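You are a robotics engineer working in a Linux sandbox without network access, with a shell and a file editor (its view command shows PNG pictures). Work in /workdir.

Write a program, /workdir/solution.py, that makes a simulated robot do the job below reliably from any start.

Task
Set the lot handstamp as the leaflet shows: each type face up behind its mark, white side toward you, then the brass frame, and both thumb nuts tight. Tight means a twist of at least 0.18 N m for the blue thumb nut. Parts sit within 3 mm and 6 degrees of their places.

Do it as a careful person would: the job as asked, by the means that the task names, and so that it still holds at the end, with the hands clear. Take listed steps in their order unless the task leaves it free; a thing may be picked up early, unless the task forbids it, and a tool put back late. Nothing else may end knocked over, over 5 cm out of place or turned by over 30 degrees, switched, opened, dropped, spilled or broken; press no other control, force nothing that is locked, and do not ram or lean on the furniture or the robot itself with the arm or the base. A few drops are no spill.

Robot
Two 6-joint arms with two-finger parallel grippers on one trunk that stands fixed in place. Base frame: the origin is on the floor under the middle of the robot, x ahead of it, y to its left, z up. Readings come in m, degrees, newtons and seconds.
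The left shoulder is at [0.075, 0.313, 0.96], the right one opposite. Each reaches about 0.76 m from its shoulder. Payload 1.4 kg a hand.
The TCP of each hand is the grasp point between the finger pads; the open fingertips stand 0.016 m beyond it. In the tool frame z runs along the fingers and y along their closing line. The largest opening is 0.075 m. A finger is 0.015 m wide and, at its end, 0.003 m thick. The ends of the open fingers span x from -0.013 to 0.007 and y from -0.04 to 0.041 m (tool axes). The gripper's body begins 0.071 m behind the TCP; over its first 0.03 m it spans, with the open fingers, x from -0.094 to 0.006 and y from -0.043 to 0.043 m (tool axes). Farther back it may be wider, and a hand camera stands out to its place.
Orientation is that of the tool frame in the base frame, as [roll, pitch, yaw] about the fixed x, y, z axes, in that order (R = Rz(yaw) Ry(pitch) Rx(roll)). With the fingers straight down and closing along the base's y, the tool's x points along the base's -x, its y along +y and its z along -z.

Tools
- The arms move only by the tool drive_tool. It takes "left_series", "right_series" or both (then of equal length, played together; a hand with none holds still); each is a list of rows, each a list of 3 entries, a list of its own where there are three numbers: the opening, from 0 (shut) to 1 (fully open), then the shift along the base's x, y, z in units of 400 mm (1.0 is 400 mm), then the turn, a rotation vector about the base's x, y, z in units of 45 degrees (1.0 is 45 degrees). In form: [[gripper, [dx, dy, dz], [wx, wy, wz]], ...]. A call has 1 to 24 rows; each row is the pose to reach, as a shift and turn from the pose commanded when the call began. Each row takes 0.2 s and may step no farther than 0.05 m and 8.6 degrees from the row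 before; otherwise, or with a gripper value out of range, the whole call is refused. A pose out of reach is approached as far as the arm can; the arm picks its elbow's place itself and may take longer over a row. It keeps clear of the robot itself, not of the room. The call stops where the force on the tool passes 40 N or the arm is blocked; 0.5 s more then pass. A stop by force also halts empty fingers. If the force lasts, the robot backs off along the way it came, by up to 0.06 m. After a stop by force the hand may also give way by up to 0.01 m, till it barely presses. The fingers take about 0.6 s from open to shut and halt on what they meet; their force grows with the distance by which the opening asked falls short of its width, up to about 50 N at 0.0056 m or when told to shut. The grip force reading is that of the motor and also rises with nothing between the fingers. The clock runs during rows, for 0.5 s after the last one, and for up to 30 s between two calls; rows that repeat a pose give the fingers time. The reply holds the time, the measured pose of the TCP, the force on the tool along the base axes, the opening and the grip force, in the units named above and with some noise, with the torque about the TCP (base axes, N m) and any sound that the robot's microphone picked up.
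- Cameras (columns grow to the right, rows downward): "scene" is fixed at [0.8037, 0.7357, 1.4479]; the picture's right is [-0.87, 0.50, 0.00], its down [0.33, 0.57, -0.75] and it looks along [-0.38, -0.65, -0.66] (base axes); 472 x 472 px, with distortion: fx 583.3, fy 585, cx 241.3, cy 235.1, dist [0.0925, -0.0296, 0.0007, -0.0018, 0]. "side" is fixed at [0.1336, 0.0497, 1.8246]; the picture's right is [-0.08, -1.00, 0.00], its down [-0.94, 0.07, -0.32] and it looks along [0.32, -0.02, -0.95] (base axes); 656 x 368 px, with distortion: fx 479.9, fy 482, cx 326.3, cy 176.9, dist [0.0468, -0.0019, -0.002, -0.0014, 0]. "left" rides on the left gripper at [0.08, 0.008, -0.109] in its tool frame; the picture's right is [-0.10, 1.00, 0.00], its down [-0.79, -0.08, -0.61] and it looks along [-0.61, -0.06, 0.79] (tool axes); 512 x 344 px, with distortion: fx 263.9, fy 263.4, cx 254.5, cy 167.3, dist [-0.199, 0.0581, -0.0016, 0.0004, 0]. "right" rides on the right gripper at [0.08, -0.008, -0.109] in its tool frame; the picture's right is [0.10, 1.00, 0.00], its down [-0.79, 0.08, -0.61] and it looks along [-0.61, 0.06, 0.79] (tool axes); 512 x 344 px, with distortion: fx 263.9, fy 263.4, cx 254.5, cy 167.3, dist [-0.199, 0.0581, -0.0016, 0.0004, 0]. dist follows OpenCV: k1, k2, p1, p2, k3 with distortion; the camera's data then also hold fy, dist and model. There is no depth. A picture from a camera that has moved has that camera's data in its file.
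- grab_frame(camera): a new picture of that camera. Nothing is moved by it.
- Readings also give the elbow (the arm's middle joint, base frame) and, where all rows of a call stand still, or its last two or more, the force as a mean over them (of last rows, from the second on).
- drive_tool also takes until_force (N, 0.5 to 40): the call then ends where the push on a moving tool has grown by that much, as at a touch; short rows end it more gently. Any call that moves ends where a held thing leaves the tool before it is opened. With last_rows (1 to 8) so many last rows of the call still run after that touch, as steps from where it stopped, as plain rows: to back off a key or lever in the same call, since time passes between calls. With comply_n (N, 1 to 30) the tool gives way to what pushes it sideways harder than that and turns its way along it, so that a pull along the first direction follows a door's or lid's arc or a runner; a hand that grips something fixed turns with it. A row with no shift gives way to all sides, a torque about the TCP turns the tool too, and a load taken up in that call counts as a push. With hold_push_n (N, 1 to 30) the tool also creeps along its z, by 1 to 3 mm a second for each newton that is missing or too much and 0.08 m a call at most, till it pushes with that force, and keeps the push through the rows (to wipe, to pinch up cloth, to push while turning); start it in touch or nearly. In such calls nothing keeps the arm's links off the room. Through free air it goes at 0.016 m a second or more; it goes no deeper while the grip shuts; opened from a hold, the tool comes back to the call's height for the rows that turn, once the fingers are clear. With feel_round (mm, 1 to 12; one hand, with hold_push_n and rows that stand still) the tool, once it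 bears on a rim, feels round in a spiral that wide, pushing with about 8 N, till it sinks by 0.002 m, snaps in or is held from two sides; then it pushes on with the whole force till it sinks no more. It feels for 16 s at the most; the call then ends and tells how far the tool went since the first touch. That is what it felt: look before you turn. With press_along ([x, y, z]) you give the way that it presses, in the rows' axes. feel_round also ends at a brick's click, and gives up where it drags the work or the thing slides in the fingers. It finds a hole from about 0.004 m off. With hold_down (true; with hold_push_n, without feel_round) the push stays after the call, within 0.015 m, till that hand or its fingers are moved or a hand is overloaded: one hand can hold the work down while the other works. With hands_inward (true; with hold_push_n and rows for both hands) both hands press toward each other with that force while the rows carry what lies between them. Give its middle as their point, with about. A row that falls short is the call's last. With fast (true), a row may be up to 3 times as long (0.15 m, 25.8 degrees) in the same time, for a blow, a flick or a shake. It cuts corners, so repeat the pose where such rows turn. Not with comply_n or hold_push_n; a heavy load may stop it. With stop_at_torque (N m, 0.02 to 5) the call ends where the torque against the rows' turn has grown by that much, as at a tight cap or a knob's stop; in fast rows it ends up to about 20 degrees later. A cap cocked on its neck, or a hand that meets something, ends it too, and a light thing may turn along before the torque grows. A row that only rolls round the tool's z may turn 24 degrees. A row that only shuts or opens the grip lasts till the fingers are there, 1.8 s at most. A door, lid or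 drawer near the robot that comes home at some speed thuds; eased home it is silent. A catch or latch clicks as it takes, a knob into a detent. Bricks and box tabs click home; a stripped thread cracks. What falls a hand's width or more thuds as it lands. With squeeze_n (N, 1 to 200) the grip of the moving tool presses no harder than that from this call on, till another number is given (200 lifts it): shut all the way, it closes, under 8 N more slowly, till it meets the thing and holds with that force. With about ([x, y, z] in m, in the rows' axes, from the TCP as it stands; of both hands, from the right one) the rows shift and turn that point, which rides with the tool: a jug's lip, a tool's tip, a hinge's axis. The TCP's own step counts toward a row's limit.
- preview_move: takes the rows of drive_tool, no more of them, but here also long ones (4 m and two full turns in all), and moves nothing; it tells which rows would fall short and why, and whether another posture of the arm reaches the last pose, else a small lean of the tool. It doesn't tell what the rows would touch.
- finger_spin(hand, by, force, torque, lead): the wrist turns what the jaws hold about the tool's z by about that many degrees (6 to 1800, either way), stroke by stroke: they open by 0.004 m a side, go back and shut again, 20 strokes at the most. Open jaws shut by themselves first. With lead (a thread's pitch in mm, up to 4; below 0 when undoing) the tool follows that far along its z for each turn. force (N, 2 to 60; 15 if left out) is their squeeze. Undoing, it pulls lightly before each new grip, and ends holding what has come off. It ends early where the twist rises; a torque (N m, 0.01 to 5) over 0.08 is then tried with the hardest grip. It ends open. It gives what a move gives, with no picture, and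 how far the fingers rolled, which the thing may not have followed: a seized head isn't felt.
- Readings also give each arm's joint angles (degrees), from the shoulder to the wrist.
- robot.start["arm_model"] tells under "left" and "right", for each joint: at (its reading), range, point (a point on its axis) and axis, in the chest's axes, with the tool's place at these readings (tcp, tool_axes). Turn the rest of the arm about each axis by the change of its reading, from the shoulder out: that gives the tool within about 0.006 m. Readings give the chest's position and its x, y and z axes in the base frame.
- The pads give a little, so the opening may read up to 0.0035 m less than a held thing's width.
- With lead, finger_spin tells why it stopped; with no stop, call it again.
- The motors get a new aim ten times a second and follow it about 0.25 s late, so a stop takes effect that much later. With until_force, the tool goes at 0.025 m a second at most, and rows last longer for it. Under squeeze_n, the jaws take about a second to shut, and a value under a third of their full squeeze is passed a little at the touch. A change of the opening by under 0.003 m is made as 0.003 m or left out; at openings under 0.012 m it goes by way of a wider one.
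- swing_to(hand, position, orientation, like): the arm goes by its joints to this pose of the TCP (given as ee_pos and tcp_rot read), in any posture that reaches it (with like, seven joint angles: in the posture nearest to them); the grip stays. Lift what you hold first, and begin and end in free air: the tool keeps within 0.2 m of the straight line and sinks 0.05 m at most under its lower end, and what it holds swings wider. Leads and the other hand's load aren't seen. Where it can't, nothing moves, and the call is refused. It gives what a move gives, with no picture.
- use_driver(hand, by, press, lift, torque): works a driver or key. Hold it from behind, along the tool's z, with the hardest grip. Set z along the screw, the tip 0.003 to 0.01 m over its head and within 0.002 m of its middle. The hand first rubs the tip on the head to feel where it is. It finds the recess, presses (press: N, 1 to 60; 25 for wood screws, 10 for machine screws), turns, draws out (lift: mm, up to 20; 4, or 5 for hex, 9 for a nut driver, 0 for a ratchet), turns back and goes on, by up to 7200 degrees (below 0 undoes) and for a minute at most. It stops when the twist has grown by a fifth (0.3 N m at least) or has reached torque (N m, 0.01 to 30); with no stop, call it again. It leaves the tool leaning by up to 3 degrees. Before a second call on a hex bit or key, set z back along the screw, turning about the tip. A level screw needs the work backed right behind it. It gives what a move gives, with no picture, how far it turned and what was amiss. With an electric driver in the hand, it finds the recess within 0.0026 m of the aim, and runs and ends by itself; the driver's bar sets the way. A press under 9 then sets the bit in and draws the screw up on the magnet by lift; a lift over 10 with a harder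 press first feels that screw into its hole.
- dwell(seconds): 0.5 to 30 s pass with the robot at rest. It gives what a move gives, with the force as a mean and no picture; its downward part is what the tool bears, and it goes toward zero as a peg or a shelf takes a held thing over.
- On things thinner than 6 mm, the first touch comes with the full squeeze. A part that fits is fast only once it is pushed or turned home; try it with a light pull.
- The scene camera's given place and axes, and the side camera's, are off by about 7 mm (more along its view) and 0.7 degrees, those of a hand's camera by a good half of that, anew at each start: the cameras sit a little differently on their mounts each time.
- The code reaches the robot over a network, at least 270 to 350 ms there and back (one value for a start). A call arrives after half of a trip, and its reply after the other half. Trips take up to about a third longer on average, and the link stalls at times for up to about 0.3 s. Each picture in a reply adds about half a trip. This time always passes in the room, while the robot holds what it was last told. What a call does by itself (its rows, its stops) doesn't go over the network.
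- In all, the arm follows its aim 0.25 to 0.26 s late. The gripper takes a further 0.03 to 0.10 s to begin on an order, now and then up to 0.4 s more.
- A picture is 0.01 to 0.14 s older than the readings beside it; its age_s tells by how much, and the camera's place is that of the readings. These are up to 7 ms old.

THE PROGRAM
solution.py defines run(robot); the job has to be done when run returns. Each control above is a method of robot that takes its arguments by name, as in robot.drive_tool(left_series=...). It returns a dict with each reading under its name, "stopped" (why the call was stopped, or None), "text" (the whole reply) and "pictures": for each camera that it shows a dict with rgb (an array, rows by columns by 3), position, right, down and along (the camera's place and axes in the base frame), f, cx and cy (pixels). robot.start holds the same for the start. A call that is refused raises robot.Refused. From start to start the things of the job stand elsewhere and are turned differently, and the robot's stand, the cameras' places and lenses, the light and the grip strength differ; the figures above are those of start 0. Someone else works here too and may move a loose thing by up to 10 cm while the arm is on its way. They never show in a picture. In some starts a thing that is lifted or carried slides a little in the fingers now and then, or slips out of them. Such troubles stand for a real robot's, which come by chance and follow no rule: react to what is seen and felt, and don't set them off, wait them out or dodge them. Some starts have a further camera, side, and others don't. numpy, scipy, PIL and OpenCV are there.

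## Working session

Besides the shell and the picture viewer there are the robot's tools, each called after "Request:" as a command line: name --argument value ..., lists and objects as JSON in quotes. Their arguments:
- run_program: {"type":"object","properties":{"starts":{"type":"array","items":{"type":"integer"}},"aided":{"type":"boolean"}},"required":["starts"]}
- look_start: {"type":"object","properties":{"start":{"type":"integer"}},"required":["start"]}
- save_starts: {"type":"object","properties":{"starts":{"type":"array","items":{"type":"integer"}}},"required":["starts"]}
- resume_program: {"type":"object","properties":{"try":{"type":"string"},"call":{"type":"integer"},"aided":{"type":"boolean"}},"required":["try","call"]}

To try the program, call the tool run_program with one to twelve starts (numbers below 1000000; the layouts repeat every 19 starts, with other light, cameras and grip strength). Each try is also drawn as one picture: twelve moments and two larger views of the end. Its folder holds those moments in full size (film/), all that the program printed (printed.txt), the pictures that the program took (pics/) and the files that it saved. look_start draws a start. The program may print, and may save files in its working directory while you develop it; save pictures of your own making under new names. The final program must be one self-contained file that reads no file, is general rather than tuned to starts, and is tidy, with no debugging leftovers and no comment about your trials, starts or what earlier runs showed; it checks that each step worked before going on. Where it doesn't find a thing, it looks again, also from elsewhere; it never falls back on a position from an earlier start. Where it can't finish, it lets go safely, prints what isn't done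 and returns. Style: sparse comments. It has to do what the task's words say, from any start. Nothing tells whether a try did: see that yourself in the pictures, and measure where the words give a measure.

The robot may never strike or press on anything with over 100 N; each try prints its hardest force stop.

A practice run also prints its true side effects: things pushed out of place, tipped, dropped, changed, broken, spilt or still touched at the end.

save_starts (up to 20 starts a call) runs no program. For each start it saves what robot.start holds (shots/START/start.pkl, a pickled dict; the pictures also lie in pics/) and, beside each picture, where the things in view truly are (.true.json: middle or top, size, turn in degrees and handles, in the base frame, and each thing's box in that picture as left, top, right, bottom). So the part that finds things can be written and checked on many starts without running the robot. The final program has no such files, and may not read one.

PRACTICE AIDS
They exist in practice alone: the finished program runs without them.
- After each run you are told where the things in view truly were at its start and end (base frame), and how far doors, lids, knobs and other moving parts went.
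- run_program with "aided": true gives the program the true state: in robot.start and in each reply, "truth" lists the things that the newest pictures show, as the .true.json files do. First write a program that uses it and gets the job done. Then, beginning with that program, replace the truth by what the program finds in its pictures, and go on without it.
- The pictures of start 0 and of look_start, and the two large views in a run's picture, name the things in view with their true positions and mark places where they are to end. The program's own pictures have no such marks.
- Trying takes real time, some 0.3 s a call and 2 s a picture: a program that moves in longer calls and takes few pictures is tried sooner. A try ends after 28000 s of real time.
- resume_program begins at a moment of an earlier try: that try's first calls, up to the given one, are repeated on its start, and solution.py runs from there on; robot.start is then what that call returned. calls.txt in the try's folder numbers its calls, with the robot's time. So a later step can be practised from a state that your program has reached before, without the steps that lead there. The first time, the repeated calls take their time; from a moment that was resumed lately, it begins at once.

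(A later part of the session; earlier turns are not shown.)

Request:
run_program --starts '[111,106,103,108]' --aided true

```text
start 111: the program ran to its end; ended at 1197 s after 555 calls; force stops 0; side effects: none; picture: runs/037_start111/film.png
truly, at the start (base frame, m): figure nine type middle [0.483, 0.405, 0.74], turned -90.0 degrees; figure two type middle [0.483, 0.317, 0.74], turned -90.0 degrees; letter l type middle [0.483, 0.257, 0.741], turned 107.0 degrees; figure three type middle [0.545, 0.361, 0.74], turned -90.0 degrees; figure seven type middle [0.545, 0.317, 0.74], turned -90.0 degrees; figure four type middle [0.545, 0.273, 0.74], turned -90.0 degrees; letter t type middle [0.483, -0.161, 0.74], turned -90.0 degrees; letter o type middle [0.483, -0.205, 0.74], turned -90.0 degrees; brass clamp frame middle [0.643, -0.113, 0.738], turned -90.0 degrees; blue thumb nut middle [0.553, -0.095, 0.728], turned -90.0 degrees; blue thumb nut middle [0.545, -0.173, 0.728], turned 131.0 degrees; packing carton front flap middle [0.57, 0.565, 0.87], turned to 6.0 degrees (shut -90.0, open 60.0); letter e type middle [0.483, 0.361, 0.74], turned -90.0 degrees; packing carton left flap middle [0.63, 0.65, 0.866], turned to 7.0 degrees (shut -90.0, open 60.0); packing carton right flap middle [0.63, 0.481, 0.866], turned to 5.0 degrees (shut -90.0, open 60.0); figure five type middle [0.545, 0.405, 0.74], turned -90.0 degrees
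truly, at the end (base frame, m): figure nine type middle [0.528, 0.136, 0.756], turned -90.0 degrees; figure two type middle [0.528, 0.122, 0.756], turned -90.0 degrees; letter l type middle [0.528, 0.051, 0.756], turned -90.0 degrees; figure three type middle [0.528, 0.149, 0.756], turned -90.0 degrees; figure seven type middle [0.528, 0.108, 0.756], turned -90.0 degrees; figure four type middle [0.528, 0.093, 0.756], turned -90.0 degrees; letter t type middle [0.528, 0.079, 0.756], turned -90.0 degrees; letter o type middle [0.528, 0.065, 0.756], turned -90.0 degrees; brass clamp frame middle [0.528, 0.101, 0.752], turned 90.0 degrees; blue thumb nut middle [0.529, 0.195, 0.762], turned -123.0 degrees; blue thumb nut middle [0.528, 0.007, 0.768], turned 47.0 degrees; letter e type middle [0.483, 0.361, 0.74], turned -90.0 degrees; packing carton front flap middle [0.57, 0.565, 0.87], turned to 6.0 degrees (shut -90.0, open 60.0); figure five type middle [0.545, 0.405, 0.74], turned -90.0 degrees; packing carton right flap middle [0.63, 0.481, 0.866], turned to 5.0 degrees (shut -90.0, open 60.0)
truly, parts that move: packing carton front flap turns from -90 (shut) to 60 (open) degrees: 6 at the start, 6 to 6 on the way, 6 at the end; packing carton left flap turns from -90 (shut) to 60 (open) degrees: 7 at the start, 7 to 7 on the way, 7 at the end; packing carton right flap turns from -90 (shut) to 60 (open) degrees: 5 at the start, 5 to 5 on the way, 5 at the end
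Trouble: the brass frame is not where it was
Trouble: no room to turn a nut
Trouble: no room to turn a nut
Trouble: no room to turn a nut
Trouble: no room to turn a nut
Trouble: no room to turn a nut
Trouble: no room to turn a nut
Trouble: no room to turn a nut
Trouble: no room to turn a nut
Stopped: no room to turn a nut
Not done: 1 tight nuts

start 106: the program ran to its end; ended at 703 s after 337 calls; force stops 0; side effects: none; picture: runs/037_start106/film.png
truly, at the start (base frame, m): figure nine type middle [0.483, 0.205, 0.74], turned -90.0 degrees; figure two type middle [0.483, 0.117, 0.74], turned -90.0 degrees; letter l type middle [0.483, 0.073, 0.74], turned -90.0 degrees; figure three type middle [0.545, 0.161, 0.74], turned -90.0 degrees; figure seven type middle [0.545, 0.117, 0.74], turned -90.0 degrees; figure four type middle [0.545, 0.073, 0.74], turned -90.0 degrees; letter t type middle [0.483, -0.361, 0.74], turned -90.0 degrees; letter o type middle [0.483, -0.405, 0.74], turned -90.0 degrees; brass clamp frame middle [0.643, -0.313, 0.738], turned -90.0 degrees; blue thumb nut middle [0.553, -0.295, 0.728], turned -90.0 degrees; blue thumb nut middle [0.564, -0.378, 0.728], turned 149.0 degrees; packing carton front flap middle [0.57, 0.365, 0.87], turned to 6.0 degrees (shut -90.0, open 60.0); packing carton left flap middle [0.63, 0.45, 0.866], turned to 7.0 degrees (shut -90.0, open 60.0); packing carton right flap middle [0.63, 0.28, 0.866], turned to 5.0 degrees (shut -90.0, open 60.0); letter e type middle [0.483, 0.161, 0.74], turned -90.0 degrees; figure one type middle [0.483, -0.317, 0.74], turned -90.0 degrees
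truly, at the end (base frame, m): figure nine type middle [0.528, -0.067, 0.756], turned -90.0 degrees; figure two type middle [0.528, -0.081, 0.756], turned -90.0 degrees; letter l type middle [0.529, -0.15, 0.756], turned -90.0 degrees; figure three type middle [0.529, -0.052, 0.756], turned -91.0 degrees; figure seven type middle [0.528, -0.095, 0.756], turned -90.0 degrees; figure four type middle [0.528, -0.109, 0.756], turned -90.0 degrees; letter t type middle [0.529, -0.123, 0.756], turned -90.0 degrees; letter o type middle [0.529, -0.136, 0.756], turned -90.0 degrees; brass clamp frame middle [0.643, -0.313, 0.738], turned -90.0 degrees; blue thumb nut middle [0.553, -0.295, 0.728], turned -90.0 degrees; blue thumb nut middle [0.564, -0.378, 0.728], turned 149.0 degrees; figure one type middle [0.483, -0.317, 0.74], turned -90.0 degrees; packing carton front flap middle [0.57, 0.365, 0.87], turned to 6.0 degrees (shut -90.0, open 60.0); letter f type middle [0.483, -0.273, 0.74], turned -90.0 degrees; dispatch card middle [0.53, 0.6, 0.71], turned -87.0 degrees; packing carton left flap middle [0.63, 0.45, 0.866], turned to 7.0 degrees (shut -90.0, open 60.0)
truly, parts that move: packing carton front flap turns from -90 (shut) to 60 (open) degrees: 6 at the start, 6 to 6 on the way, 6 at the end; packing carton left flap turns from -90 (shut) to 60 (open) degrees: 7 at the start, 7 to 7 on the way, 7 at the end; packing carton right flap turns from -90 (shut) to 60 (open) degrees: 5 at the start, 5 to 5 on the way, 5 at the end
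Trouble: no way to take the brass frame
Trouble: no way to take the brass frame
Trouble: no way to take the brass frame
Trouble: no way to take the brass frame
Trouble: no way to take the brass frame
Trouble: no way to take the brass frame
Trouble: no way to take the brass frame
Trouble: no way to take the brass frame
Stopped: no way to take the brass frame
Not done: brass frame, 2 tight nuts

start 103: the program ran to its end; ended at 815 s after 356 calls; force stops 0; side effects: none; picture: runs/037_start103/film.png
truly, at the start (base frame, m): figure nine type middle [0.43, 0.369, 0.74], turned 12.0 degrees; figure two type middle [0.433, 0.267, 0.74], turned -90.0 degrees; letter l type middle [0.433, 0.223, 0.74], turned -90.0 degrees; figure three type middle [0.495, 0.311, 0.74], turned -90.0 degrees; figure seven type middle [0.495, 0.267, 0.74], turned -90.0 degrees; figure four type middle [0.495, 0.223, 0.74], turned -90.0 degrees; letter t type middle [0.433, -0.211, 0.74], turned -90.0 degrees; letter o type middle [0.433, -0.255, 0.74], turned -90.0 degrees; brass clamp frame middle [0.593, -0.163, 0.738], turned -90.0 degrees; blue thumb nut middle [0.503, -0.145, 0.728], turned -90.0 degrees; blue thumb nut middle [0.514, -0.21, 0.728], turned -145.0 degrees; letter e type middle [0.433, 0.311, 0.74], turned -90.0 degrees; stamp leaflet middle [0.61, 0.168, 0.867], turned -90.0 degrees; handstamp block middle [0.478, 0.05, 0.744], turned -90.0 degrees; figure five type middle [0.495, 0.355, 0.74], turned -90.0 degrees; stamp board middle [0.544, 0.05, 0.722], turned -90.0 degrees
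truly, at the end (base frame, m): figure nine type middle [0.479, 0.086, 0.756], turned -90.0 degrees; figure two type middle [0.479, 0.073, 0.756], turned -90.0 degrees; letter l type middle [0.479, 0.001, 0.756], turned -89.0 degrees; figure three type middle [0.479, 0.1, 0.756], turned -90.0 degrees; figure seven type middle [0.479, 0.059, 0.756], turned -90.0 degrees; figure four type middle [0.478, 0.045, 0.756], turned -90.0 degrees; letter t type middle [0.478, 0.031, 0.756], turned -90.0 degrees; letter o type middle [0.478, 0.017, 0.756], turned -90.0 degrees; brass clamp frame middle [0.593, -0.163, 0.738], turned -90.0 degrees; blue thumb nut middle [0.503, -0.145, 0.728], turned -90.0 degrees; blue thumb nut middle [0.514, -0.21, 0.728], turned -145.0 degrees; packing carton front flap middle [0.52, 0.515, 0.87], turned to 6.0 degrees (shut -90.0, open 60.0); letter e type middle [0.433, 0.311, 0.74], turned -90.0 degrees; packing carton right flap middle [0.58, 0.431, 0.866], turned to 5.0 degrees (shut -90.0, open 60.0); figure five type middle [0.495, 0.355, 0.74], turned -90.0 degrees; packing carton left flap middle [0.58, 0.6, 0.866], turned to 7.0 degrees (shut -90.0, open 60.0)
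truly, parts that move: packing carton right flap turns from -90 (shut) to 60 (open) degrees: 5 at the start, 5 to 5 on the way, 5 at the end; packing carton front flap turns from -90 (shut) to 60 (open) degrees: 6 at the start, 6 to 6 on the way, 6 at the end; packing carton left flap turns from -90 (shut) to 60 (open) degrees: 7 at the start, 7 to 7 on the way, 7 at the end
Trouble: the type 3 is not where it was
Trouble: the type 3 is not where it was
Trouble: the type 3 is not where it was
Trouble: the type 3 is not where it was
Trouble: the type 9 is not where it was
Trouble: the type 9 is not where it was
Trouble: unseen
Trouble: no way to take the brass frame
Trouble: no way to take the brass frame
Trouble: no way to take the brass frame
Trouble: no way to take the brass frame
Trouble: no way to take the brass frame
Trouble: no way to take the brass frame
Trouble: no way to take the brass frame
Trouble: no way to take the brass frame
Stopped: no way to take the brass frame
Not done: brass frame, 2 tight nuts

start 108: the program ran to its end; ended at 763 s after 321 calls; force stops 0; side effects: none; picture: runs/037_start108/film.png
truly, at the start (base frame, m): figure nine type middle [0.483, 0.355, 0.74], turned -90.0 degrees; figure two type middle [0.483, 0.267, 0.74], turned -90.0 degrees; letter l type middle [0.483, 0.223, 0.74], turned -90.0 degrees; figure three type middle [0.545, 0.311, 0.74], turned -90.0 degrees; figure seven type middle [0.545, 0.267, 0.74], turned -90.0 degrees; figure four type middle [0.545, 0.223, 0.74], turned -90.0 degrees; letter t type middle [0.483, -0.211, 0.74], turned -90.0 degrees; letter o type middle [0.483, -0.264, 0.74], turned 34.0 degrees; brass clamp frame middle [0.643, -0.163, 0.738], turned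 -90.0 degrees; blue thumb nut middle [0.54, -0.156, 0.728], turned -29.0 degrees; blue thumb nut middle [0.553, -0.215, 0.728], turned -90.0 degrees; packing carton front flap middle [0.57, 0.515, 0.87], turned to 6.0 degrees (shut -90.0, open 60.0); packing carton left flap middle [0.63, 0.6, 0.866], turned to 7.0 degrees (shut -90.0, open 60.0); packing carton right flap middle [0.63, 0.431, 0.866], turned to 5.0 degrees (shut -90.0, open 60.0); letter e type middle [0.483, 0.311, 0.74], turned -90.0 degrees; figure five type middle [0.545, 0.355, 0.74], turned -90.0 degrees
truly, at the end (base frame, m): figure nine type middle [0.504, 0.354, 0.733], turned -89.0 degrees; figure two type middle [0.529, 0.068, 0.756], turned -90.0 degrees; letter l type middle [0.529, -0.001, 0.756], turned -90.0 degrees; figure three type middle [0.545, 0.311, 0.74], turned -90.0 degrees; figure seven type middle [0.529, 0.055, 0.756], turned -90.0 degrees; figure four type middle [0.529, 0.041, 0.756], turned -90.0 degrees; letter t type middle [0.529, 0.027, 0.756], turned -90.0 degrees; letter o type middle [0.529, 0.013, 0.756], turned -90.0 degrees; brass clamp frame middle [0.643, -0.163, 0.738], turned -90.0 degrees; blue thumb nut middle [0.54, -0.156, 0.728], turned -29.0 degrees; blue thumb nut middle [0.553, -0.215, 0.728], turned -90.0 degrees; packing carton front flap middle [0.573, 0.516, 0.87], turned to 0.1 degrees (shut -90.0, open 60.0); letter e type middle [0.483, 0.311, 0.74], turned -90.0 degrees; figure five type middle [0.545, 0.355, 0.74], turned -90.0 degrees; packing carton right flap middle [0.63, 0.431, 0.866], turned to 5.0 degrees (shut -90.0, open 60.0); packing carton left flap middle [0.63, 0.601, 0.866], turned to 7.0 degrees (shut -90.0, open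 60.0)
truly, parts that move: packing carton front flap turns from -90 (shut) to 60 (open) degrees: 6 at the start, -0.1 to 6 on the way, 0.1 at the end; packing carton left flap turns from -90 (shut) to 60 (open) degrees: 7 at the start, 7 to 7 on the way, 7 at the end; packing carton right flap turns from -90 (shut) to 60 (open) degrees: 5 at the start, 5 to 5 on the way, 5 at the end
Trouble: the type T would not go into the slot
Trouble: missed the type 9
Trouble: no way to take the type 9
Trouble: no way to take the type 9
Trouble: no way to take the type 9
Trouble: no way to take the type 9
Trouble: no way to take the type 9
Trouble: no way to take the type 9
Trouble: no way to take the type 9
Stopped: no way to take the type 9
Not done: type 9, type 3, brass frame, 2 tight nuts
```

```bash
cd /workdir; grep -n "TRUE" runs/037_start1*/trace.txt | sed 's/.*start\(...\).trace.txt:[0-9]*: *\(k[0-9]*\).*held/\1 \2/' | awk '{print}' | cut -c1-120 | head -0; grep -c SLID runs/037*/trace.txt; awk '/checkpoint/{c=$0} /no way to take the brass/{print NR, c}' runs/037_start103/trace.txt | head -2; tail -75 runs/037_start103/trace.txt | head -50 | cut -c1-200
```

```text
runs/037_start103/trace.txt:0
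runs/037_start106/trace.txt:0
runs/037_start108/trace.txt:0
runs/037_start111/trace.txt:0
278 checkpoint c335 call 335
282 checkpoint c335 call 335
    k115 l t700 0.58 [-0.4 -1.8 0.3 | -0.2 -0.1 -0.0] block:55/140 2:52/65 9:38/42 7:49/71 4:33/63 O:42/42 T:57/44 held [0.4 -33.7 16.1 | -1.6 -0.1 0.4]  TRUE[-0.3  1.2  0.2] y-1 t2/2
    k116 l t704 0.78 [0.7 0.3 0.1 | -0.1 -0.1 -0.0] block:86/178 7:100/26 4:54/31 O:27/73 T:63/41  
  offset type O[-0.1 -33.3 16.1 | -0.0 0.1 -0.0] -> 2.0
done add_type clock 704 cpu 17
checkpoint c310 call 310
  pick left type L[-45.4 172.8 0.1 | -0.1 0.6 -0.5] y-90 t20 c1.8
    k117 l t709 0.76 [-0.0 -0.6 -0.7 | 0.0 0.0 -0.1] block:100/54 L:62/78  
    k118 l t712 0.77 [-0.4 0.1 0.4 | -0.0 0.0 -0.2] block:94/42 L:69/91  
     send 2 [-43.2 171.5 36.7 | -16.2 -15.6 -89.1] F[-0.4, 0.3, -0.2] M[-0.01, 0.02, -0.01] o15.3 f16
    k119 l t718 0.75 [-0.6 -0.0 -0.1 | -0.1 0.2 0.1] block:94/45 L:75/44  
    k120 l t720 0.73 [1.6 0.1 0.4 | 0.1 -0.2 0.0] block:93/87 L:83/55 held [-42.9 170.9 44.8 | -0.1 0.4 0.0]  TRUE[-0.2  1.   1.5] y-0 t1/0
    k121 l t726 0.75 [0.6 0.2 0.5 | 0.0 -0.1 0.1] block:87/121 L:83/58 O:38/59 T:59/42 held [-3.1 -51.3 59.9 | -0.0 4.0 -0.1]  TRUE[-0.1  1.2  0.4] y0 t4/4
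    k122 l t730 0.69 [0.6 0.4 1.6 | -0.0 -0.1 0.1] block:75/145 2:68/15 L:67/41 7:52/54 4:41/61 O:60/45 T:34/44 held [-2.6 -48.8 32.8 | 1.4 4.1 -0.1]  TRUE[0.4 0.2 0.5] y0 t4/4
     work [-0.3 -49.3 17.4 | -0.5 4.5 -0.0] F[0.2, -0.5, 1.0] M[0.02, 0.02, -0.02] o15.3 f16
     work [1.1 -47.2 16.2 | -0.9 -0.2 -0.0] F[1.9, -1.6, 1.4] M[0.02, 0.01, 0.0] o15.3 f16
    k123 l t744 0.56 [-0.8 -0.5 0.3 | 0.3 -0.2 -0.0] block:65/154 2:55/95 L:60/22 7:50/82 4:51/69 O:53/29 T:41/54 held [0.3 -47.9 17.0 | -2.4 -0.2 -0.1]  TRUE[ 0.8  1.1 -0.8] y0 t2/2
     work [-1.6 -52.6 15.8 | 0.2 0.1 0.4] F[-3.3, 3.1, 1.7] M[-0.06, 0.01, -0.03] o15.3 f16
    k124 l t754 0.69 [1.5 1.7 -1.0 | 0.0 -0.0 0.2] block:88/124 L:55/71 4:40/40 O:44/62 T:55/45  
  offset type L[-0.1 -48.9 16.1 | -0.0 0.1 -0.0] -> 0.6
done add_type clock 754 cpu 4
checkpoint c333 call 333
  check_line
  view_from [-0.1  1.2 46.8] 50
    k125 l t759 0.84 [-2.0 -1.9 -1.1 | -0.1 -0.0 -0.1] block:71/378  
  offset type 3[-0.1 49.7 16.0 | -0.1 0.1 -0.0] -> -0.2
  offset type 9[-0.1 36.1 16.0 | -0.1 0.1 -0.0] -> 0.4
  offset type 2[-0.1 22.2 16.1 | -0.1 0.1 -0.0] -> 0.7
  offset type 7[-0.1 8.7 16.1 | -0.1 0.1 -0.0] -> 1.4
  offset type 4[-0.1 -5.4 16.1 | -0.1 0.1 -0.0] -> 1.5
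  offset type T[-0.1 -19.1 16.1 | -0.1 0.1 -0.0] -> 2.0
  offset type O[-0.1 -33.0 16.1 | -0.1 0.1 -0.0] -> 2.3
  offset type L[-0.1 -48.7 16.1 | -0.1 0.1 -0.0] -> 0.8
done check_line clock 759 cpu 3
checkpoint c335 call 335
>> Trouble: no way to take the brass frame
  clear_hand
  view_from [ 115.4 -213.4   14.9] 110
    k126 r t772 0.82 [0.5 -0.5 0.2 | 0.2 -0.2 -0.2]   
>> Trouble: no way to take the brass frame
  clear_hand
  view_from [ 115.5 -213.4   14.9] 110
    k127 r t774 0.72 [-0.1 -0.3 0.4 | 0.1 -0.1 -0.1]   
>> Trouble: no way to take the brass frame
  clear_hand
  view_from [ 115.5 -213.4   14.9] 110
    k128 r t778 0.83 [-1.2 1.2 -0.2 | 0.2 0.1 0.3] block:96/30  
>> Trouble: no way to take the brass frame
  clear_hand
  view_from [-10   0  15] 90
    k129 l t788 0.82 [0.8 0.4 0.6 | 0.1 -0.2 0.1] block:85/375  
```

```bash
cd /workdir && tail -100 runs/037_start108/trace.txt | head -70 | cut -c1-220
```

```text
    k094 l t657 0.79 [-0.2 -0.5 0.6 | -0.4 0.0 0.3] block:80/42  
    k095 l t657 0.81 [-0.0 0.1 0.0 | -0.0 0.0 0.0] block:79/42  
   stock +type ?[1.9 281.8 7.0 | -89.1 2.3 -1.9]
  view_from [  2.7 300.5   7.3] 55
    k096 l t663 0.78 [0.0 0.4 1.2 | -0.1 0.1 0.2] E:58/180 5:54/73 3:71/65 ?:37/40  
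    k097 l t663 0.75 [-0.1 -0.1 0.0 | -0.0 0.1 -0.0] E:64/184 5:47/74 3:70/65 ?:9/18 ?:72/67  
   stock +type ?[-39.6 305.2 13.5 | 1.1 101.0 0.4]!
>> Trouble: no way to take the type 9
  clear_hand
  check_line
  view_from [ -0.  -14.7  46.8] 50
    k098 l t671 0.85 [1.8 1.9 -1.3 | 0.2 -0.4 -0.1] block:83/344  
  offset type L[-0.1 -49.2 16.0 | 0.0 0.1 -0.0] -> 0.5
  offset type O[-0.1 -35.6 16.0 | 0.0 0.1 -0.0] -> -0.1
  offset type T[-0.1 -21.7 16.1 | 0.0 0.1 -0.0] -> -0.4
  offset type 4[-0.1 -7.9 16.1 | 0.0 0.1 -0.0] -> -0.8
  offset type 7[-0.1 5.9 16.1 | 0.0 0.1 -0.0] -> -1.2
  offset type 2[-0.1 19.9 16.1 | 0.0 0.1 -0.0] -> -1.4
  view_from [  2.7 300.5   7.3] 55
    k099 l t678 0.76 [-0.1 -4.0 1.2 | -0.0 0.1 -0.3] E:65/146 5:70/80 3:71/103 ?:0/6 ?:68/65  
>> Trouble: no way to take the type 9
  clear_hand
  check_line
  view_from [ -0.  -14.8  46.8] 50
    k100 l t685 0.83 [2.4 2.9 -1.4 | 0.1 -0.3 0.2] block:82/350  
  offset type L[-0.0 -49.2 16.0 | 0.0 0.1 0.0] -> 0.5
  offset type O[-0.0 -35.6 16.0 | 0.0 0.1 0.0] -> -0.1
  offset type T[-0.0 -21.8 16.0 | 0.0 0.1 0.0] -> -0.5
  offset type 4[-0.0 -8.0 16.1 | 0.0 0.1 0.0] -> -0.9
  offset type 7[-0.0 5.7 16.1 | 0.0 0.1 0.0] -> -1.4
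  offset type 2[-0.0 19.9 16.1 | 0.0 0.1 0.0] -> -1.4
  view_from [  2.7 300.5   7.3] 55
    k101 l t692 0.73 [-0.1 -2.5 1.4 | -0.2 0.1 -0.1] ?:1/20 ?:76/66  
>> Trouble: no way to take the type 9
  clear_hand
  check_line
  view_from [ -0.  -14.8  46.8] 50
    k102 l t700 0.81 [2.5 1.9 -1.1 | 0.2 -0.1 0.1] block:80/333 7:75/71 T:94/61 4:80/73  
  offset type L[-0.0 -49.3 16.0 | 0.0 0.1 0.0] -> 0.4
  offset type O[-0.0 -35.6 16.0 | 0.0 0.1 0.0] -> -0.1
  offset type T[-0.0 -21.8 16.0 | 0.0 0.1 0.0] -> -0.5
  offset type 4[-0.0 -8.0 16.0 | 0.0 0.1 0.0] -> -0.9
  offset type 7[-0.0 5.8 16.1 | 0.0 0.1 0.0] -> -1.3
  offset type 2[-0.0 19.5 16.1 | -0.0 0.2 0.0] -> None
  view_from [ 0.  19.5 46.8] 50
    k103 l t705 0.83 [-0.8 -1.5 -0.3 | 0.0 -0.3 -0.2] block:82/350  
  offset type 2[-0.0 19.5 16.1 | 0.0 0.1 0.0] -> -1.8
  view_from [-21.9 304.9  10.6] 55
    k104 l t709 0.61 [-0.3 -1.6 0.7 | -0.3 0.2 0.2] block:48/220 ?:95/64  
>> Trouble: no way to take the type 9
  clear_hand
  check_line
  view_from [  0.  -14.9  46.8] 50
    k105 l t718 0.81 [1.8 2.8 -0.7 | 0.2 -0.2 0.1] block:88/362  
  offset type L[-0.0 -49.3 16.0 | 0.0 0.1 0.0] -> 0.5
  offset type O[-0.0 -35.6 16.0 | 0.0 0.1 0.0] -> -0.1
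  offset type T[-0.0 -21.9 16.0 | 0.0 0.1 0.0] -> -0.6
  offset type 4[-0.0 -8.1 16.0 | 0.0 0.1 0.0] -> -1.0
  offset type 7[-0.0 6.2 16.0 | 0.0 0.1 0.0] -> -0.9
  offset type 2[-0.0 19.9 16.1 | 0.0 0.1 0.0] -> -1.4
  view_from [-22.2 304.9  10.7] 55
    k106 l t724 0.81 [0.4 -2.5 0.9 | -0.3 0.2 -0.1] block:83/55 E:65/103 ?:54/24 ?:90/67  
>> Trouble: no way to take the type 9
  clear_hand
  check_line
  view_from [  0.  -14.8  46.8] 50
    k107 l t732 0.83 [2.2 2.1 -0.6 | 0.3 -0.1 -0.1] block:79/337  
  offset type L[-0.0 -49.3 16.0 | 0.0 0.1 0.0] -> 0.4
  offset type O[-0.0 -35.6 16.0 | 0.0 0.1 0.0] -> -0.1
  offset type T[-0.0 -21.8 16.0 | 0.0 0.1 0.0] -> -0.5
```

```bash
cd /workdir && grep -n -B22 "missed the type 9" runs/037_start108/trace.txt | cut -c1-220; grep -n -A14 "missed the type 9" runs/037_start108/trace.txt | cut -c1-220;  grep -n -B34 "would not go" runs/037_start108/trace.txt | cut -c1-220
```

```text
163-done add_type clock 574 cpu 5
164-checkpoint c243 call 243
165-  pick left type 2[-45.4 217.0 0.1 | -0.3 0.2 0.2] y90 t10 c1.2
166-    k083 l t578 0.72 [0.6 -2.8 0.4 | 0.1 -0.0 -0.3] 2:65/50  
167-    k084 l t581 0.74 [0.1 -0.9 0.9 | 0.1 0.0 -0.0] E:68/49 2:71/55  
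168-     send 2 [-45.7 223.5 35.3 | -8.0 8.1 89.8] F[1.7, 0.1, -0.1] M[0.04, 0.02, 0.0] o15.2 f16
169-    k085 l t590 0.78 [-0.3 -0.2 -0.5 | 0.0 0.1 0.0] 9:100/4 E:100/23 2:93/38 3:73/77  
170-    k086 l t592 0.78 [-0.2 0.7 0.2 | -0.0 0.0 0.1] E:58/14 2:91/37 held [-46.6 217.2 44.4 | -0.8 0.4 -0.0]  TRUE[ 0.5 -0.4 -0.1] y0 t0/1
171-    k087 l t596 0.80 [1.7 3.6 -0.6 | -0.1 0.0 0.3] block:77/177 2:81/48 7:60/38 4:83/15 held [-0.5 27.5 58.5 | 0.1 4.2 0.0]  TRUE[ 0.2 -1.5 -0.2] y-0 t4/4
172-    k088 l t598 0.80 [0.5 0.9 0.1 | -0.1 0.0 0.1] block:75/169 2:52/27 7:86/30 O:100/51 T:100/28 4:100/22 held [-1.9 24.1 33.8 | -0.3 4.5 -0.1]  TRUE[ 0.5 -1.2 -1.5] y0 t4/4
173-     work [-0.1 19.2 18.6 | 0.4 4.5 -0.2] F[1.1, 0.4, 1.0] M[0.02, 0.02, -0.03] o15.2 f16
174-     work [0.0 18.7 16.8 | -0.1 0.4 0.1] F[-1.6, 1.9, 3.0] M[-0.03, 0.03, -0.04] o15.2 f16
175-    k089 l t616 0.76 [-0.1 1.2 -0.1 | -0.3 -0.1 0.1] block:69/162 2:78/17 L:53/4 7:92/17 O:100/45 T:100/20 4:93/21 held [-0.0 19.5 16.7 | -0.4 0.2 0.3]  TRUE[ 0.9 -1.6 -0.5] y-0 t1/0
176-    k090 l t620 0.81 [-0.1 -0.1 0.2 | 0.2 -0.1 -0.1] block:84/186 2:67/31 7:100/13 T:90/16 4:81/17  
177-  offset type 2[-0.1 20.6 16.1 | 0.0 0.1 -0.0] -> -0.7
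178-done add_type clock 620 cpu 4
179-checkpoint c266 call 266
180-  pick left type 9[-44.7 305.7 -0.3 | -0.3 0.1 -0.8] y90 t10 c1.2
181-    k091 l t626 0.76 [1.9 -1.6 0.2 | -0.2 -0.2 -0.2] 9:64/58  
182-    k092 l t631 0.81 [-0.6 -0.1 -0.1 | -0.1 0.2 0.2] 9:60/64 E:90/84 5:75/93  
183-   STOP stopped in row 1 (left hand): the held thing left the tool; the commanded pose is now the measured one
184-     send 2 [-29.2 311.8 49.5 | -12.0 5.5 89.2] F[0.1, 0.2, 0.1] M[0.0, 0.01, 0.01] o0.0 f41
185:>> Trouble: missed the type 9
185:>> Trouble: missed the type 9
186-  clear_hand
187-  check_line
188-  view_from [ -0.  -14.5  46.8] 50
189-    k093 l t650 0.78 [-0.7 -1.5 -0.4 | 0.4 -0.5 -0.3] block:83/334  
190-  offset type L[-0.1 -49.1 16.0 | 0.0 0.1 -0.0] -> 0.6
191-  offset type O[-0.1 -35.5 16.0 | 0.0 0.1 -0.0] -> -0.0
192-  offset type T[-0.1 -21.6 16.0 | 0.0 0.1 -0.0] -> -0.3
193-  offset type 4[-0.1 -7.9 16.1 | 0.0 0.1 -0.0] -> -0.8
194-  offset type 7[-0.1 6.2 16.1 | 0.0 0.1 -0.0] -> -0.9
195-  offset type 2[-0.1 20.0 16.1 | 0.0 0.1 -0.0] -> -1.3
196-  view_from [-45.  305.3  15. ] 90
197-    k094 l t657 0.79 [-0.2 -0.5 0.6 | -0.4 0.0 0.3] block:80/42  
198-    k095 l t657 0.81 [-0.0 0.1 0.0 | -0.0 0.0 0.0] block:79/42  
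199-   stock +type ?[1.9 281.8 7.0 | -89.1 2.3 -1.9]
74-  check_line
75-  view_from [  0.4 -42.2  46.6] 50
76-    k039 l t234 0.80 [-0.8 0.1 0.4 | 0.4 -0.2 -0.5] block:88/393  
77-  offset type L[-0.0 -49.4 16.0 | -0.0 0.0 0.0] -> 0.2
78-  offset type O[-0.0 -35.8 16.0 | -0.0 0.0 0.0] -> -0.3
79-done add_type clock 234 cpu 8
80-checkpoint c102 call 102
81-  pick right type T[-45.3 -260.9 0.2 | -0.3 -0.3 0.1] y90 t40 c4.3
82-    k040 r t245 0.84 [0.5 -2.7 0.5 | 0.7 -0.2 -0.2] block:59/80 T:93/82  
83-    k041 r t247 0.89 [-0.2 0.1 0.0 | 0.1 0.0 0.1] block:87/39 1:80/30 T:91/57 nut:96/67  
84-     send 2 [-45.7 -262.8 31.2 | 30.9 -31.0 86.6] F[0.2, -0.3, 0.2] M[0.04, 0.05, 0.01] o15.6 f16
85-    k042 r t252 0.72 [-0.3 0.5 0.1 | 0.1 -0.0 0.1] block:69/17 1:92/18 T:90/30 nut:96/45 nut:100/69  
86-    k043 r t254 0.86 [-0.1 0.2 -0.8 | 0.0 0.0 0.0] block:80/80 1:91/20 T:80/42 held [-47.1 -260.9 43.2 | -0.1 0.2 0.5]  TRUE[ 0.1 -0.2  0.1] y-0 t0/0
87-    k044 r t262 0.80 [-2.0 3.1 1.0 | -0.2 0.1 -0.1] block:84/386 L:78/63 O:52/66 T:91/55 held [-4.9 -15.0 60.8 | -0.8 4.5 -0.3]  TRUE[ 0.5 -1.3  0.5] y0 t4/5
88-    k045 r t266 0.87 [-0.8 -0.7 -0.8 | -0.2 0.2 0.0] block:90/287 L:79/58 O:81/50 T:81/40 held [-2.4 -19.4 36.3 | 0.2 4.2 -0.0]  TRUE[ 0.1 -0.6  0. ] y0 t4/4
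89-     work [0.4 -19.0 18.7 | 0.9 4.2 0.2] F[-1.9, -1.0, 0.4] M[0.02, 0.0, -0.02] o15.6 f16
90-     work [1.6 -19.6 19.3 | 1.7 -0.7 0.4] F[2.1, 2.3, 2.3] M[-0.03, 0.07, -0.05] o15.6 f16
91-    k046 r t287 0.83 [-1.0 0.1 0.2 | 0.0 0.3 0.1] block:84/224 L:96/31 O:100/4 T:87/24 held [0.4 -19.4 19.7 | 1.5 -0.1 0.5]  TRUE[-0.3 -0.2 -0.5] y-0 t2/2
92-    k047 r t291 0.83 [1.2 -0.8 0.2 | -0.0 -0.1 -0.1] block:83/281 L:66/57 O:68/48 T:54/44 held [-1.5 -19.7 34.3 | -0.1 4.2 -0.1]  TRUE[ 0.2 -0.3  0. ] y0 t4/4
93-     work [-0.4 -18.6 20.5 | 1.0 4.6 0.1] F[1.6, 1.6, 1.1] M[-0.06, 0.07, 0.05] o15.6 f16
94-     work [1.5 -19.5 18.7 | 1.5 -0.2 0.4] F[0.9, 1.8, 1.8] M[-0.05, 0.02, -0.05] o15.6 f16
95-    k048 r t313 0.81 [-1.0 0.5 0.2 | 0.0 0.1 0.1] block:82/221 L:100/31 O:100/2 T:89/24 held [0.4 -19.0 19.0 | 1.3 -0.0 0.5]  TRUE[ 0.6 -0.6 -0.7] y-0 t1/1
96-    k049 r t317 0.83 [0.8 -0.6 -0.0 | -0.1 -0.1 -0.1] block:85/255 L:69/58 O:76/52 T:65/36 held [-1.1 -19.2 32.6 | 0.0 4.1 -0.2]  TRUE[-0.1 -0.8 -0.3] y0 t4/4
97-     work [-0.0 -18.4 19.7 | 1.3 4.4 0.2] F[2.5, 0.8, 1.9] M[-0.02, 0.04, -0.01] o15.6 f16
98-     work [1.4 -19.3 18.3 | 1.7 -0.6 0.5] F[-0.2, 1.1, 1.2] M[-0.03, 0.0, -0.04] o15.6 f16
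99-    k050 r t340 0.85 [-0.8 0.7 0.2 | 0.1 0.2 0.0] block:82/220 L:96/31 O:100/6 T:78/24 held [0.4 -18.6 18.7 | 1.3 -0.1 0.6]  TRUE[ 0.6 -1.  -0.4] y0 t2/1
100-    k051 r t343 0.84 [0.4 0.2 -0.0 | -0.0 -0.1 -0.0] block:82/256 L:73/66 O:71/52 T:73/35 held [-1.0 -19.1 32.9 | 0.3 3.7 -0.2]  TRUE[ 0.8 -0.8 -0.6] y0 t3/4
101-     work [-0.4 -18.2 19.2 | 1.1 4.6 0.2] F[1.5, 1.8, 2.2] M[-0.02, 0.07, 0.01] o15.6 f16
102-     work [1.4 -19.1 18.6 | 1.7 -0.5 0.4] F[2.5, 2.3, 2.0] M[-0.03, 0.12, -0.01] o15.6 f16
103-    k052 r t366 0.86 [-0.8 0.6 -0.3 | 0.1 0.3 0.0] block:83/221 L:92/31 O:100/6 T:78/24 held [0.4 -18.4 18.4 | 1.3 -0.1 0.5]  TRUE[ 0.6 -1.2 -0.2] y-1 t2/1
104-    k053 r t368 0.82 [0.3 -0.1 -0.2 | -0.1 -0.2 0.1] block:85/280 L:70/64 O:64/49 T:60/40 held [-1.6 -19.8 31.9 | -0.2 3.8 -0.1]  TRUE[ 0.4 -1.3 -0.6] y0 t3/4
105-     work [-1.0 -16.5 19.2 | 1.4 4.6 0.4] F[2.5, 2.4, 0.5] M[-0.01, 0.09, 0.01] o15.6 f16
106-     work [1.3 -18.1 17.5 | 1.8 -0.0 0.5] F[1.2, 1.5, 0.5] M[-0.03, 0.08, -0.01] o15.6 f16
107-    k054 r t393 0.86 [-0.8 0.2 0.3 | 0.2 0.2 -0.0] block:87/217 L:96/32 O:100/6 T:86/24 held [0.4 -17.7 18.0 | 1.9 0.4 0.6]  TRUE[ 0.4 -0.7 -0.7] y-1 t2/2
108:>> Trouble: the type T would not go into the slot
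```

```bash
cd /workdir && sed -n 20,125p runs/037_start103/trace.txt | cut -c1-220
```

```text
    k009 l t46 0.73 [0.2 2.7 -0.5 | 0.3 0.1 0.4] block:85/369 4:63/111  
    k010 l t46 0.79 [0.1 -0.1 0.0 | -0.0 -0.0 -0.0] block:84/368 4:61/88  
   stock +type 5[17.3 305.7 -0.8 | -0.8 0.3 2.0]!
done choose_side clock 46 cpu 6
checkpoint c25 call 25
  pick left type 3[17.4 261.4 -0.9 | -1.0 0.5 1.9] y-90 t0 c0.2
    k011 l t57 0.69 [1.6 -1.0 0.4 | -0.3 -0.1 -0.3] block:70/22 3:40/51  
    k012 l t62 0.69 [-0.5 -0.1 -0.0 | -0.1 0.2 0.1] block:100/12 E:82/72 3:40/63 7:70/56 5:57/87  
>> Trouble: the type 3 is not where it was
  clear_hand
  check_line
  view_from [ 17.5 261.8  17.8] 55
    k013 l t71 0.74 [-1.2 -1.6 -1.4 | 0.0 0.1 -0.1] block:89/84 3:59/115  
    k014 l t71 0.78 [-0.0 0.1 -0.0 | -0.0 0.0 0.0] block:84/84 3:54/97  
   stock -type 5[16.8 305.2 -0.6 | -0.2 1.4 0.6] +type 7[12.3 303.7 -0.0 | 0.0 0.0 48.0]!
  pick left type 3[17.2 261.3 -0.9 | 0.4 1.4 1.2] y-90 t0 c0.0
    k015 l t79 0.62 [1.2 2.0 0.4 | -0.1 -0.1 0.4] block:84/20 3:31/56  
    k016 l t79 0.68 [0.2 0.0 -0.1 | -0.1 0.1 -0.0] block:69/20 3:33/55  
   stock -type 7[12.3 303.7 -0.0 | 0.0 0.0 48.0] +type 5[18.6 305.3 -0.1 | -0.2 -2.5 0.8]!
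    k017 l t84 0.73 [-0.9 0.6 -0.4 | 0.0 0.3 0.0] E:79/78 3:39/60 7:74/53 5:69/79  
>> Trouble: the type 3 is not where it was
  clear_hand
  check_line
  view_from [ 17.7 261.1  17.8] 55
    k018 l t94 0.77 [0.1 -1.0 0.8 | 0.2 -0.2 -0.1] block:91/94 3:58/96  
  pick left type 3[17.0 261.2 -1.0 | 0.4 1.7 0.9] y-90 t0 c0.0
    k019 l t102 0.71 [0.8 1.0 0.1 | -0.0 -0.1 0.0] block:86/22 3:36/55  
    k020 l t106 0.70 [-1.0 0.8 -0.7 | 0.0 0.3 0.1] E:68/69 3:41/60 7:77/63 5:65/68  
>> Trouble: the type 3 is not where it was
  clear_hand
  check_line
  view_from [ 17.6 261.1  17.7] 55
    k021 l t116 0.79 [-0.2 -1.0 0.6 | -0.0 -0.1 0.0] block:85/97 3:59/101  
  pick left type 3[17.0 261.3 -1.1 | 0.6 1.8 1.2] y-90 t0 c0.0
    k022 l t124 0.69 [1.0 -1.4 -0.2 | -0.1 -0.1 -0.3] block:68/22 3:41/44  
    k023 l t130 0.68 [-1.1 0.7 -1.7 | 0.0 0.4 0.1] E:71/76 3:36/61 7:79/73 5:68/64  
>> Trouble: the type 3 is not where it was
  clear_hand
  check_line
  view_from [-10   0  15] 90
    k024 l t139 0.70 [-5.2 -2.6 -2.1 | 0.4 -0.2 -0.2] block:89/492  
    k025 l t139 0.82 [0.1 0.0 0.0 | -0.0 -0.1 0.0] block:86/415 ?:42/31  
   stock +type ?[-14.9 -38.6 38.1 | -89.4 -66.0 -75.7]
  view_from [ -9.5 -20.9  35.1] 55
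    k026 l t147 0.83 [0.4 1.9 -1.5 | 0.1 0.1 0.3] block:85/483 ?:37/35  
  view_from [ -9.5 -20.9  35.1] 55
    k027 l t152 0.85 [-0.4 0.4 -0.3 | 0.1 0.1 -0.0] block:90/483 ?:37/35  
    k028 l t152 0.82 [-0.0 -0.1 -0.0 | -0.0 -0.0 -0.0] block:89/474 ?:37/35 ?:32/31  
   stock +type ?[28.6 -33.2 38.4 | 78.5 -75.1 66.7]
  view_from [ -9.5 -20.9  35.1] 55
    k029 l t158 0.80 [0.2 1.2 -0.8 | 0.1 -0.0 0.1] block:83/411 ?:27/41 ?:62/22  
   stock -type ?[-14.9 -38.6 38.1 | -89.4 -66.0 -75.7]
  view_from [ 29.7 -51.   35.2] 55
    k030 l t164 0.85 [-2.4 -1.7 -0.2 | -0.0 0.0 -0.3] block:86/376 ?:25/36  
    k031 l t164 0.84 [0.0 0.2 0.0 | -0.0 -0.0 0.0] block:91/301 ?:35/30  
   stock -type ?[28.9 -32.6 38.2 | 77.6 -75.7 67.3] +type ?[-4.3 -46.2 31.5 | -0.2 128.0 125.3]
  view_from [ -4.1 -27.5  31.1] 55
    k032 l t170 0.83 [1.3 1.9 -0.3 | 0.1 -0.2 0.4] block:90/481 ?:37/39  
    k033 l t170 0.85 [-0.0 -0.1 0.0 | -0.0 -0.0 -0.0] block:87/476 ?:26/35  
   stock +type ?[49.8 -39.2 7.0 | -4.3 -124.2 125.9]
  view_from [ -4.1 -27.5  31.1] 55
    k034 l t177 0.78 [-0.4 -0.6 -0.4 | 0.1 0.1 -0.0] block:86/399 ?:0/25  
    k035 l t177 0.80 [-0.1 -0.1 -0.0 | 0.0 -0.0 0.0] block:85/397 ?:0/27  
   stock -type ?[49.8 -39.2 7.0 | -4.3 -124.2 125.9] +type ?[24.8 -98.9 37.7 | -66.6 84.0 54.0]
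  view_from [ -4.1 -27.5  31.1] 55
    k036 l t183 0.78 [-0.8 -2.0 0.0 | 0.1 -0.3 -0.2] block:90/509 ?:28/27  
   stock -type ?[-4.3 -46.2 31.5 | -0.2 128.0 125.3] -type ?[24.8 -98.9 37.7 | -66.6 84.0 54.0]
  view_from [-10 145  15] 90
    k037 l t189 0.76 [0.5 0.1 2.3 | -0.2 -0.1 -0.1] block:75/439  
  pick left type 3[16.5 261.3 -0.2 | 0.2 1.3 2.0] y-90 t10 c0.2
    k038 l t197 0.72 [1.7 -1.1 -0.2 | -0.5 -0.1 0.0] 3:48/76  
    k039 l t203 0.73 [-0.4 0.9 -0.3 | -0.1 0.1 0.1] E:84/52 3:55/84 7:76/60 5:80/63  
     send 2 [18.9 258.6 34.5 | 7.5 8.8 -89.0] F[1.4, 0.4, 0.7] M[0.0, -0.03, -0.01] o15.6 f16
    k040 l t210 0.68 [-2.4 2.1 -0.9 | -0.0 0.5 0.1] E:56/96 2:87/50 3:38/48 7:86/20 5:85/67  
    k041 l t215 0.72 [0.5 -0.6 2.5 | 0.1 0.2 -0.0] 3:78/43 held [17.8 260.5 46.3 | 0.2 0.5 0.9]  TRUE[ 0.1  0.5 -0. ] y0 t0/1
    k042 l t220 0.85 [0.6 0.9 -4.3 | -0.1 0.4 -0.1] block:92/212 3:64/50 held [-0.9 43.4 54.9 | -0.5 4.1 -0.1]  TRUE[-0.4  0.4  0.4] y0 t3/4
    k043 l t229 0.83 [0.9 -1.4 3.5 | -0.6 -0.5 -0.0] block:84/213 3:61/48 held [-1.5 46.7 34.4 | 2.1 3.5 -0.1]  TRUE[-0.6 -0.   0.9] y-0 t3/4
     work [2.2 49.1 16.5 | -0.2 3.7 -0.3] F[3.0, -2.7, 0.2] M[0.0, 0.04, 0.01] o15.6 f16
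     work [1.5 52.5 14.7 | -0.4 -0.5 0.0] F[-0.3, -1.0, 1.2] M[-0.05, -0.02, 0.08] o15.6 f16
    k044 l t245 0.67 [-1.1 -2.0 0.8 | -0.4 0.2 0.1] block:68/138 3:82/43 held [-0.3 49.8 15.7 | -1.8 0.3 0.1]  TRUE[ 0.2 -0.4  0.5] y-0 t3/2
    k045 l t249 0.80 [0.9 -0.3 -1.0 | -0.1 -0.1 -0.1] block:74/323 3:44/51  
  offset type 3[-0.1 49.8 15.9 | -0.1 0.0 0.0] -> -0.1
done add_type clock 249 cpu 64
checkpoint c107 call 107
  pick left type 9[-48.1 319.3 -0.5 | 0.1 -1.0 102.5] y-90 t20 c1.8
    k046 l t255 0.76 [-1.8 0.2 3.8 | 0.5 0.2 0.5] block:69/5 9:30/96  
    k047 l t258 0.74 [-0.7 -0.1 1.4 | 0.1 0.0 0.1] E:60/113 9:41/109  
>> Trouble: the type 9 is not where it was
  clear_hand
  check_line
  view_from [-0.1 49.8 46.6] 50
    k048 l t265 0.87 [2.1 1.3 -1.2 | 0.1 -0.5 -0.0] block:90/527  
  offset type 3[-0.0 49.8 15.9 | -0.1 0.0 0.0] -> -0.1
  view_from [-48.2 319.1  18.2] 55
    k049 l t272 0.63 [-0.0 -0.5 1.5 | -0.6 -0.2 0.3]   
  pick left type 9[-48.0 319.4 -0.4 | 0.1 -1.1 102.5] y-90 t20 c1.8
    k050 l t278 0.75 [-0.1 0.9 0.5 | 0.2 0.3 0.2] block:0/2 9:25/100  
    k051 l t283 0.73 [-1.3 -0.4 -1.2 | -0.1 0.2 -0.0] block:100/1 E:55/108 9:43/115 5:69/17  
>> Trouble: the type 9 is not where it was
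  clear_hand
  check_line
  view_from [-0.  49.8 46.6] 50
    k052 l t290 0.83 [1.9 -1.3 0.9 | -0.1 -0.5 -0.2] block:88/404  
  offset type 3[-0.0 49.6 15.9 | -0.0 0.0 0.0] -> -0.3
  view_from [-48.2 319.1  18.3] 55
    k053 l t295 0.42 [-0.2 0.4 -1.7 | -0.1 0.1 -0.3] block:25/203 9:52/76  
```

```bash
cd /workdir && cat tmp/mm.py; python tmp/mm.py tmp/m.jpg 2 0.9 0 runs/037_start103/k011.jpg runs/037_start103/k012.jpg runs/037_start103/k046.jpg runs/037_start103/k025.jpg
```

```text
import sys,cv2,numpy as np
# mm.py out cols scale rot files...
out,cols,sc,rot=sys.argv[1],int(sys.argv[2]),float(sys.argv[3]),int(sys.argv[4])
ims=[]
for f in sys.argv[5:]:
    im=cv2.imread(f)
    if rot: im=im[::-1,::-1]
    im=cv2.resize(im,None,fx=sc,fy=sc,interpolation=cv2.INTER_CUBIC)
    cv2.putText(im,f.split('/')[-1],(5,18),0,0.55,(0,255,255),1)
    ims.append(im)
H=max(i.shape[0] for i in ims);W=max(i.shape[1] for i in ims)
rows=(len(ims)+cols-1)//cols
M=np.zeros((H*rows,W*cols,3),np.uint8)
for j,im in enumerate(ims): M[(j//cols)*H:(j//cols)*H+im.shape[0],(j%cols)*W:(j%cols)*W+im.shape[1]]=im
cv2.imwrite(out,M)
```

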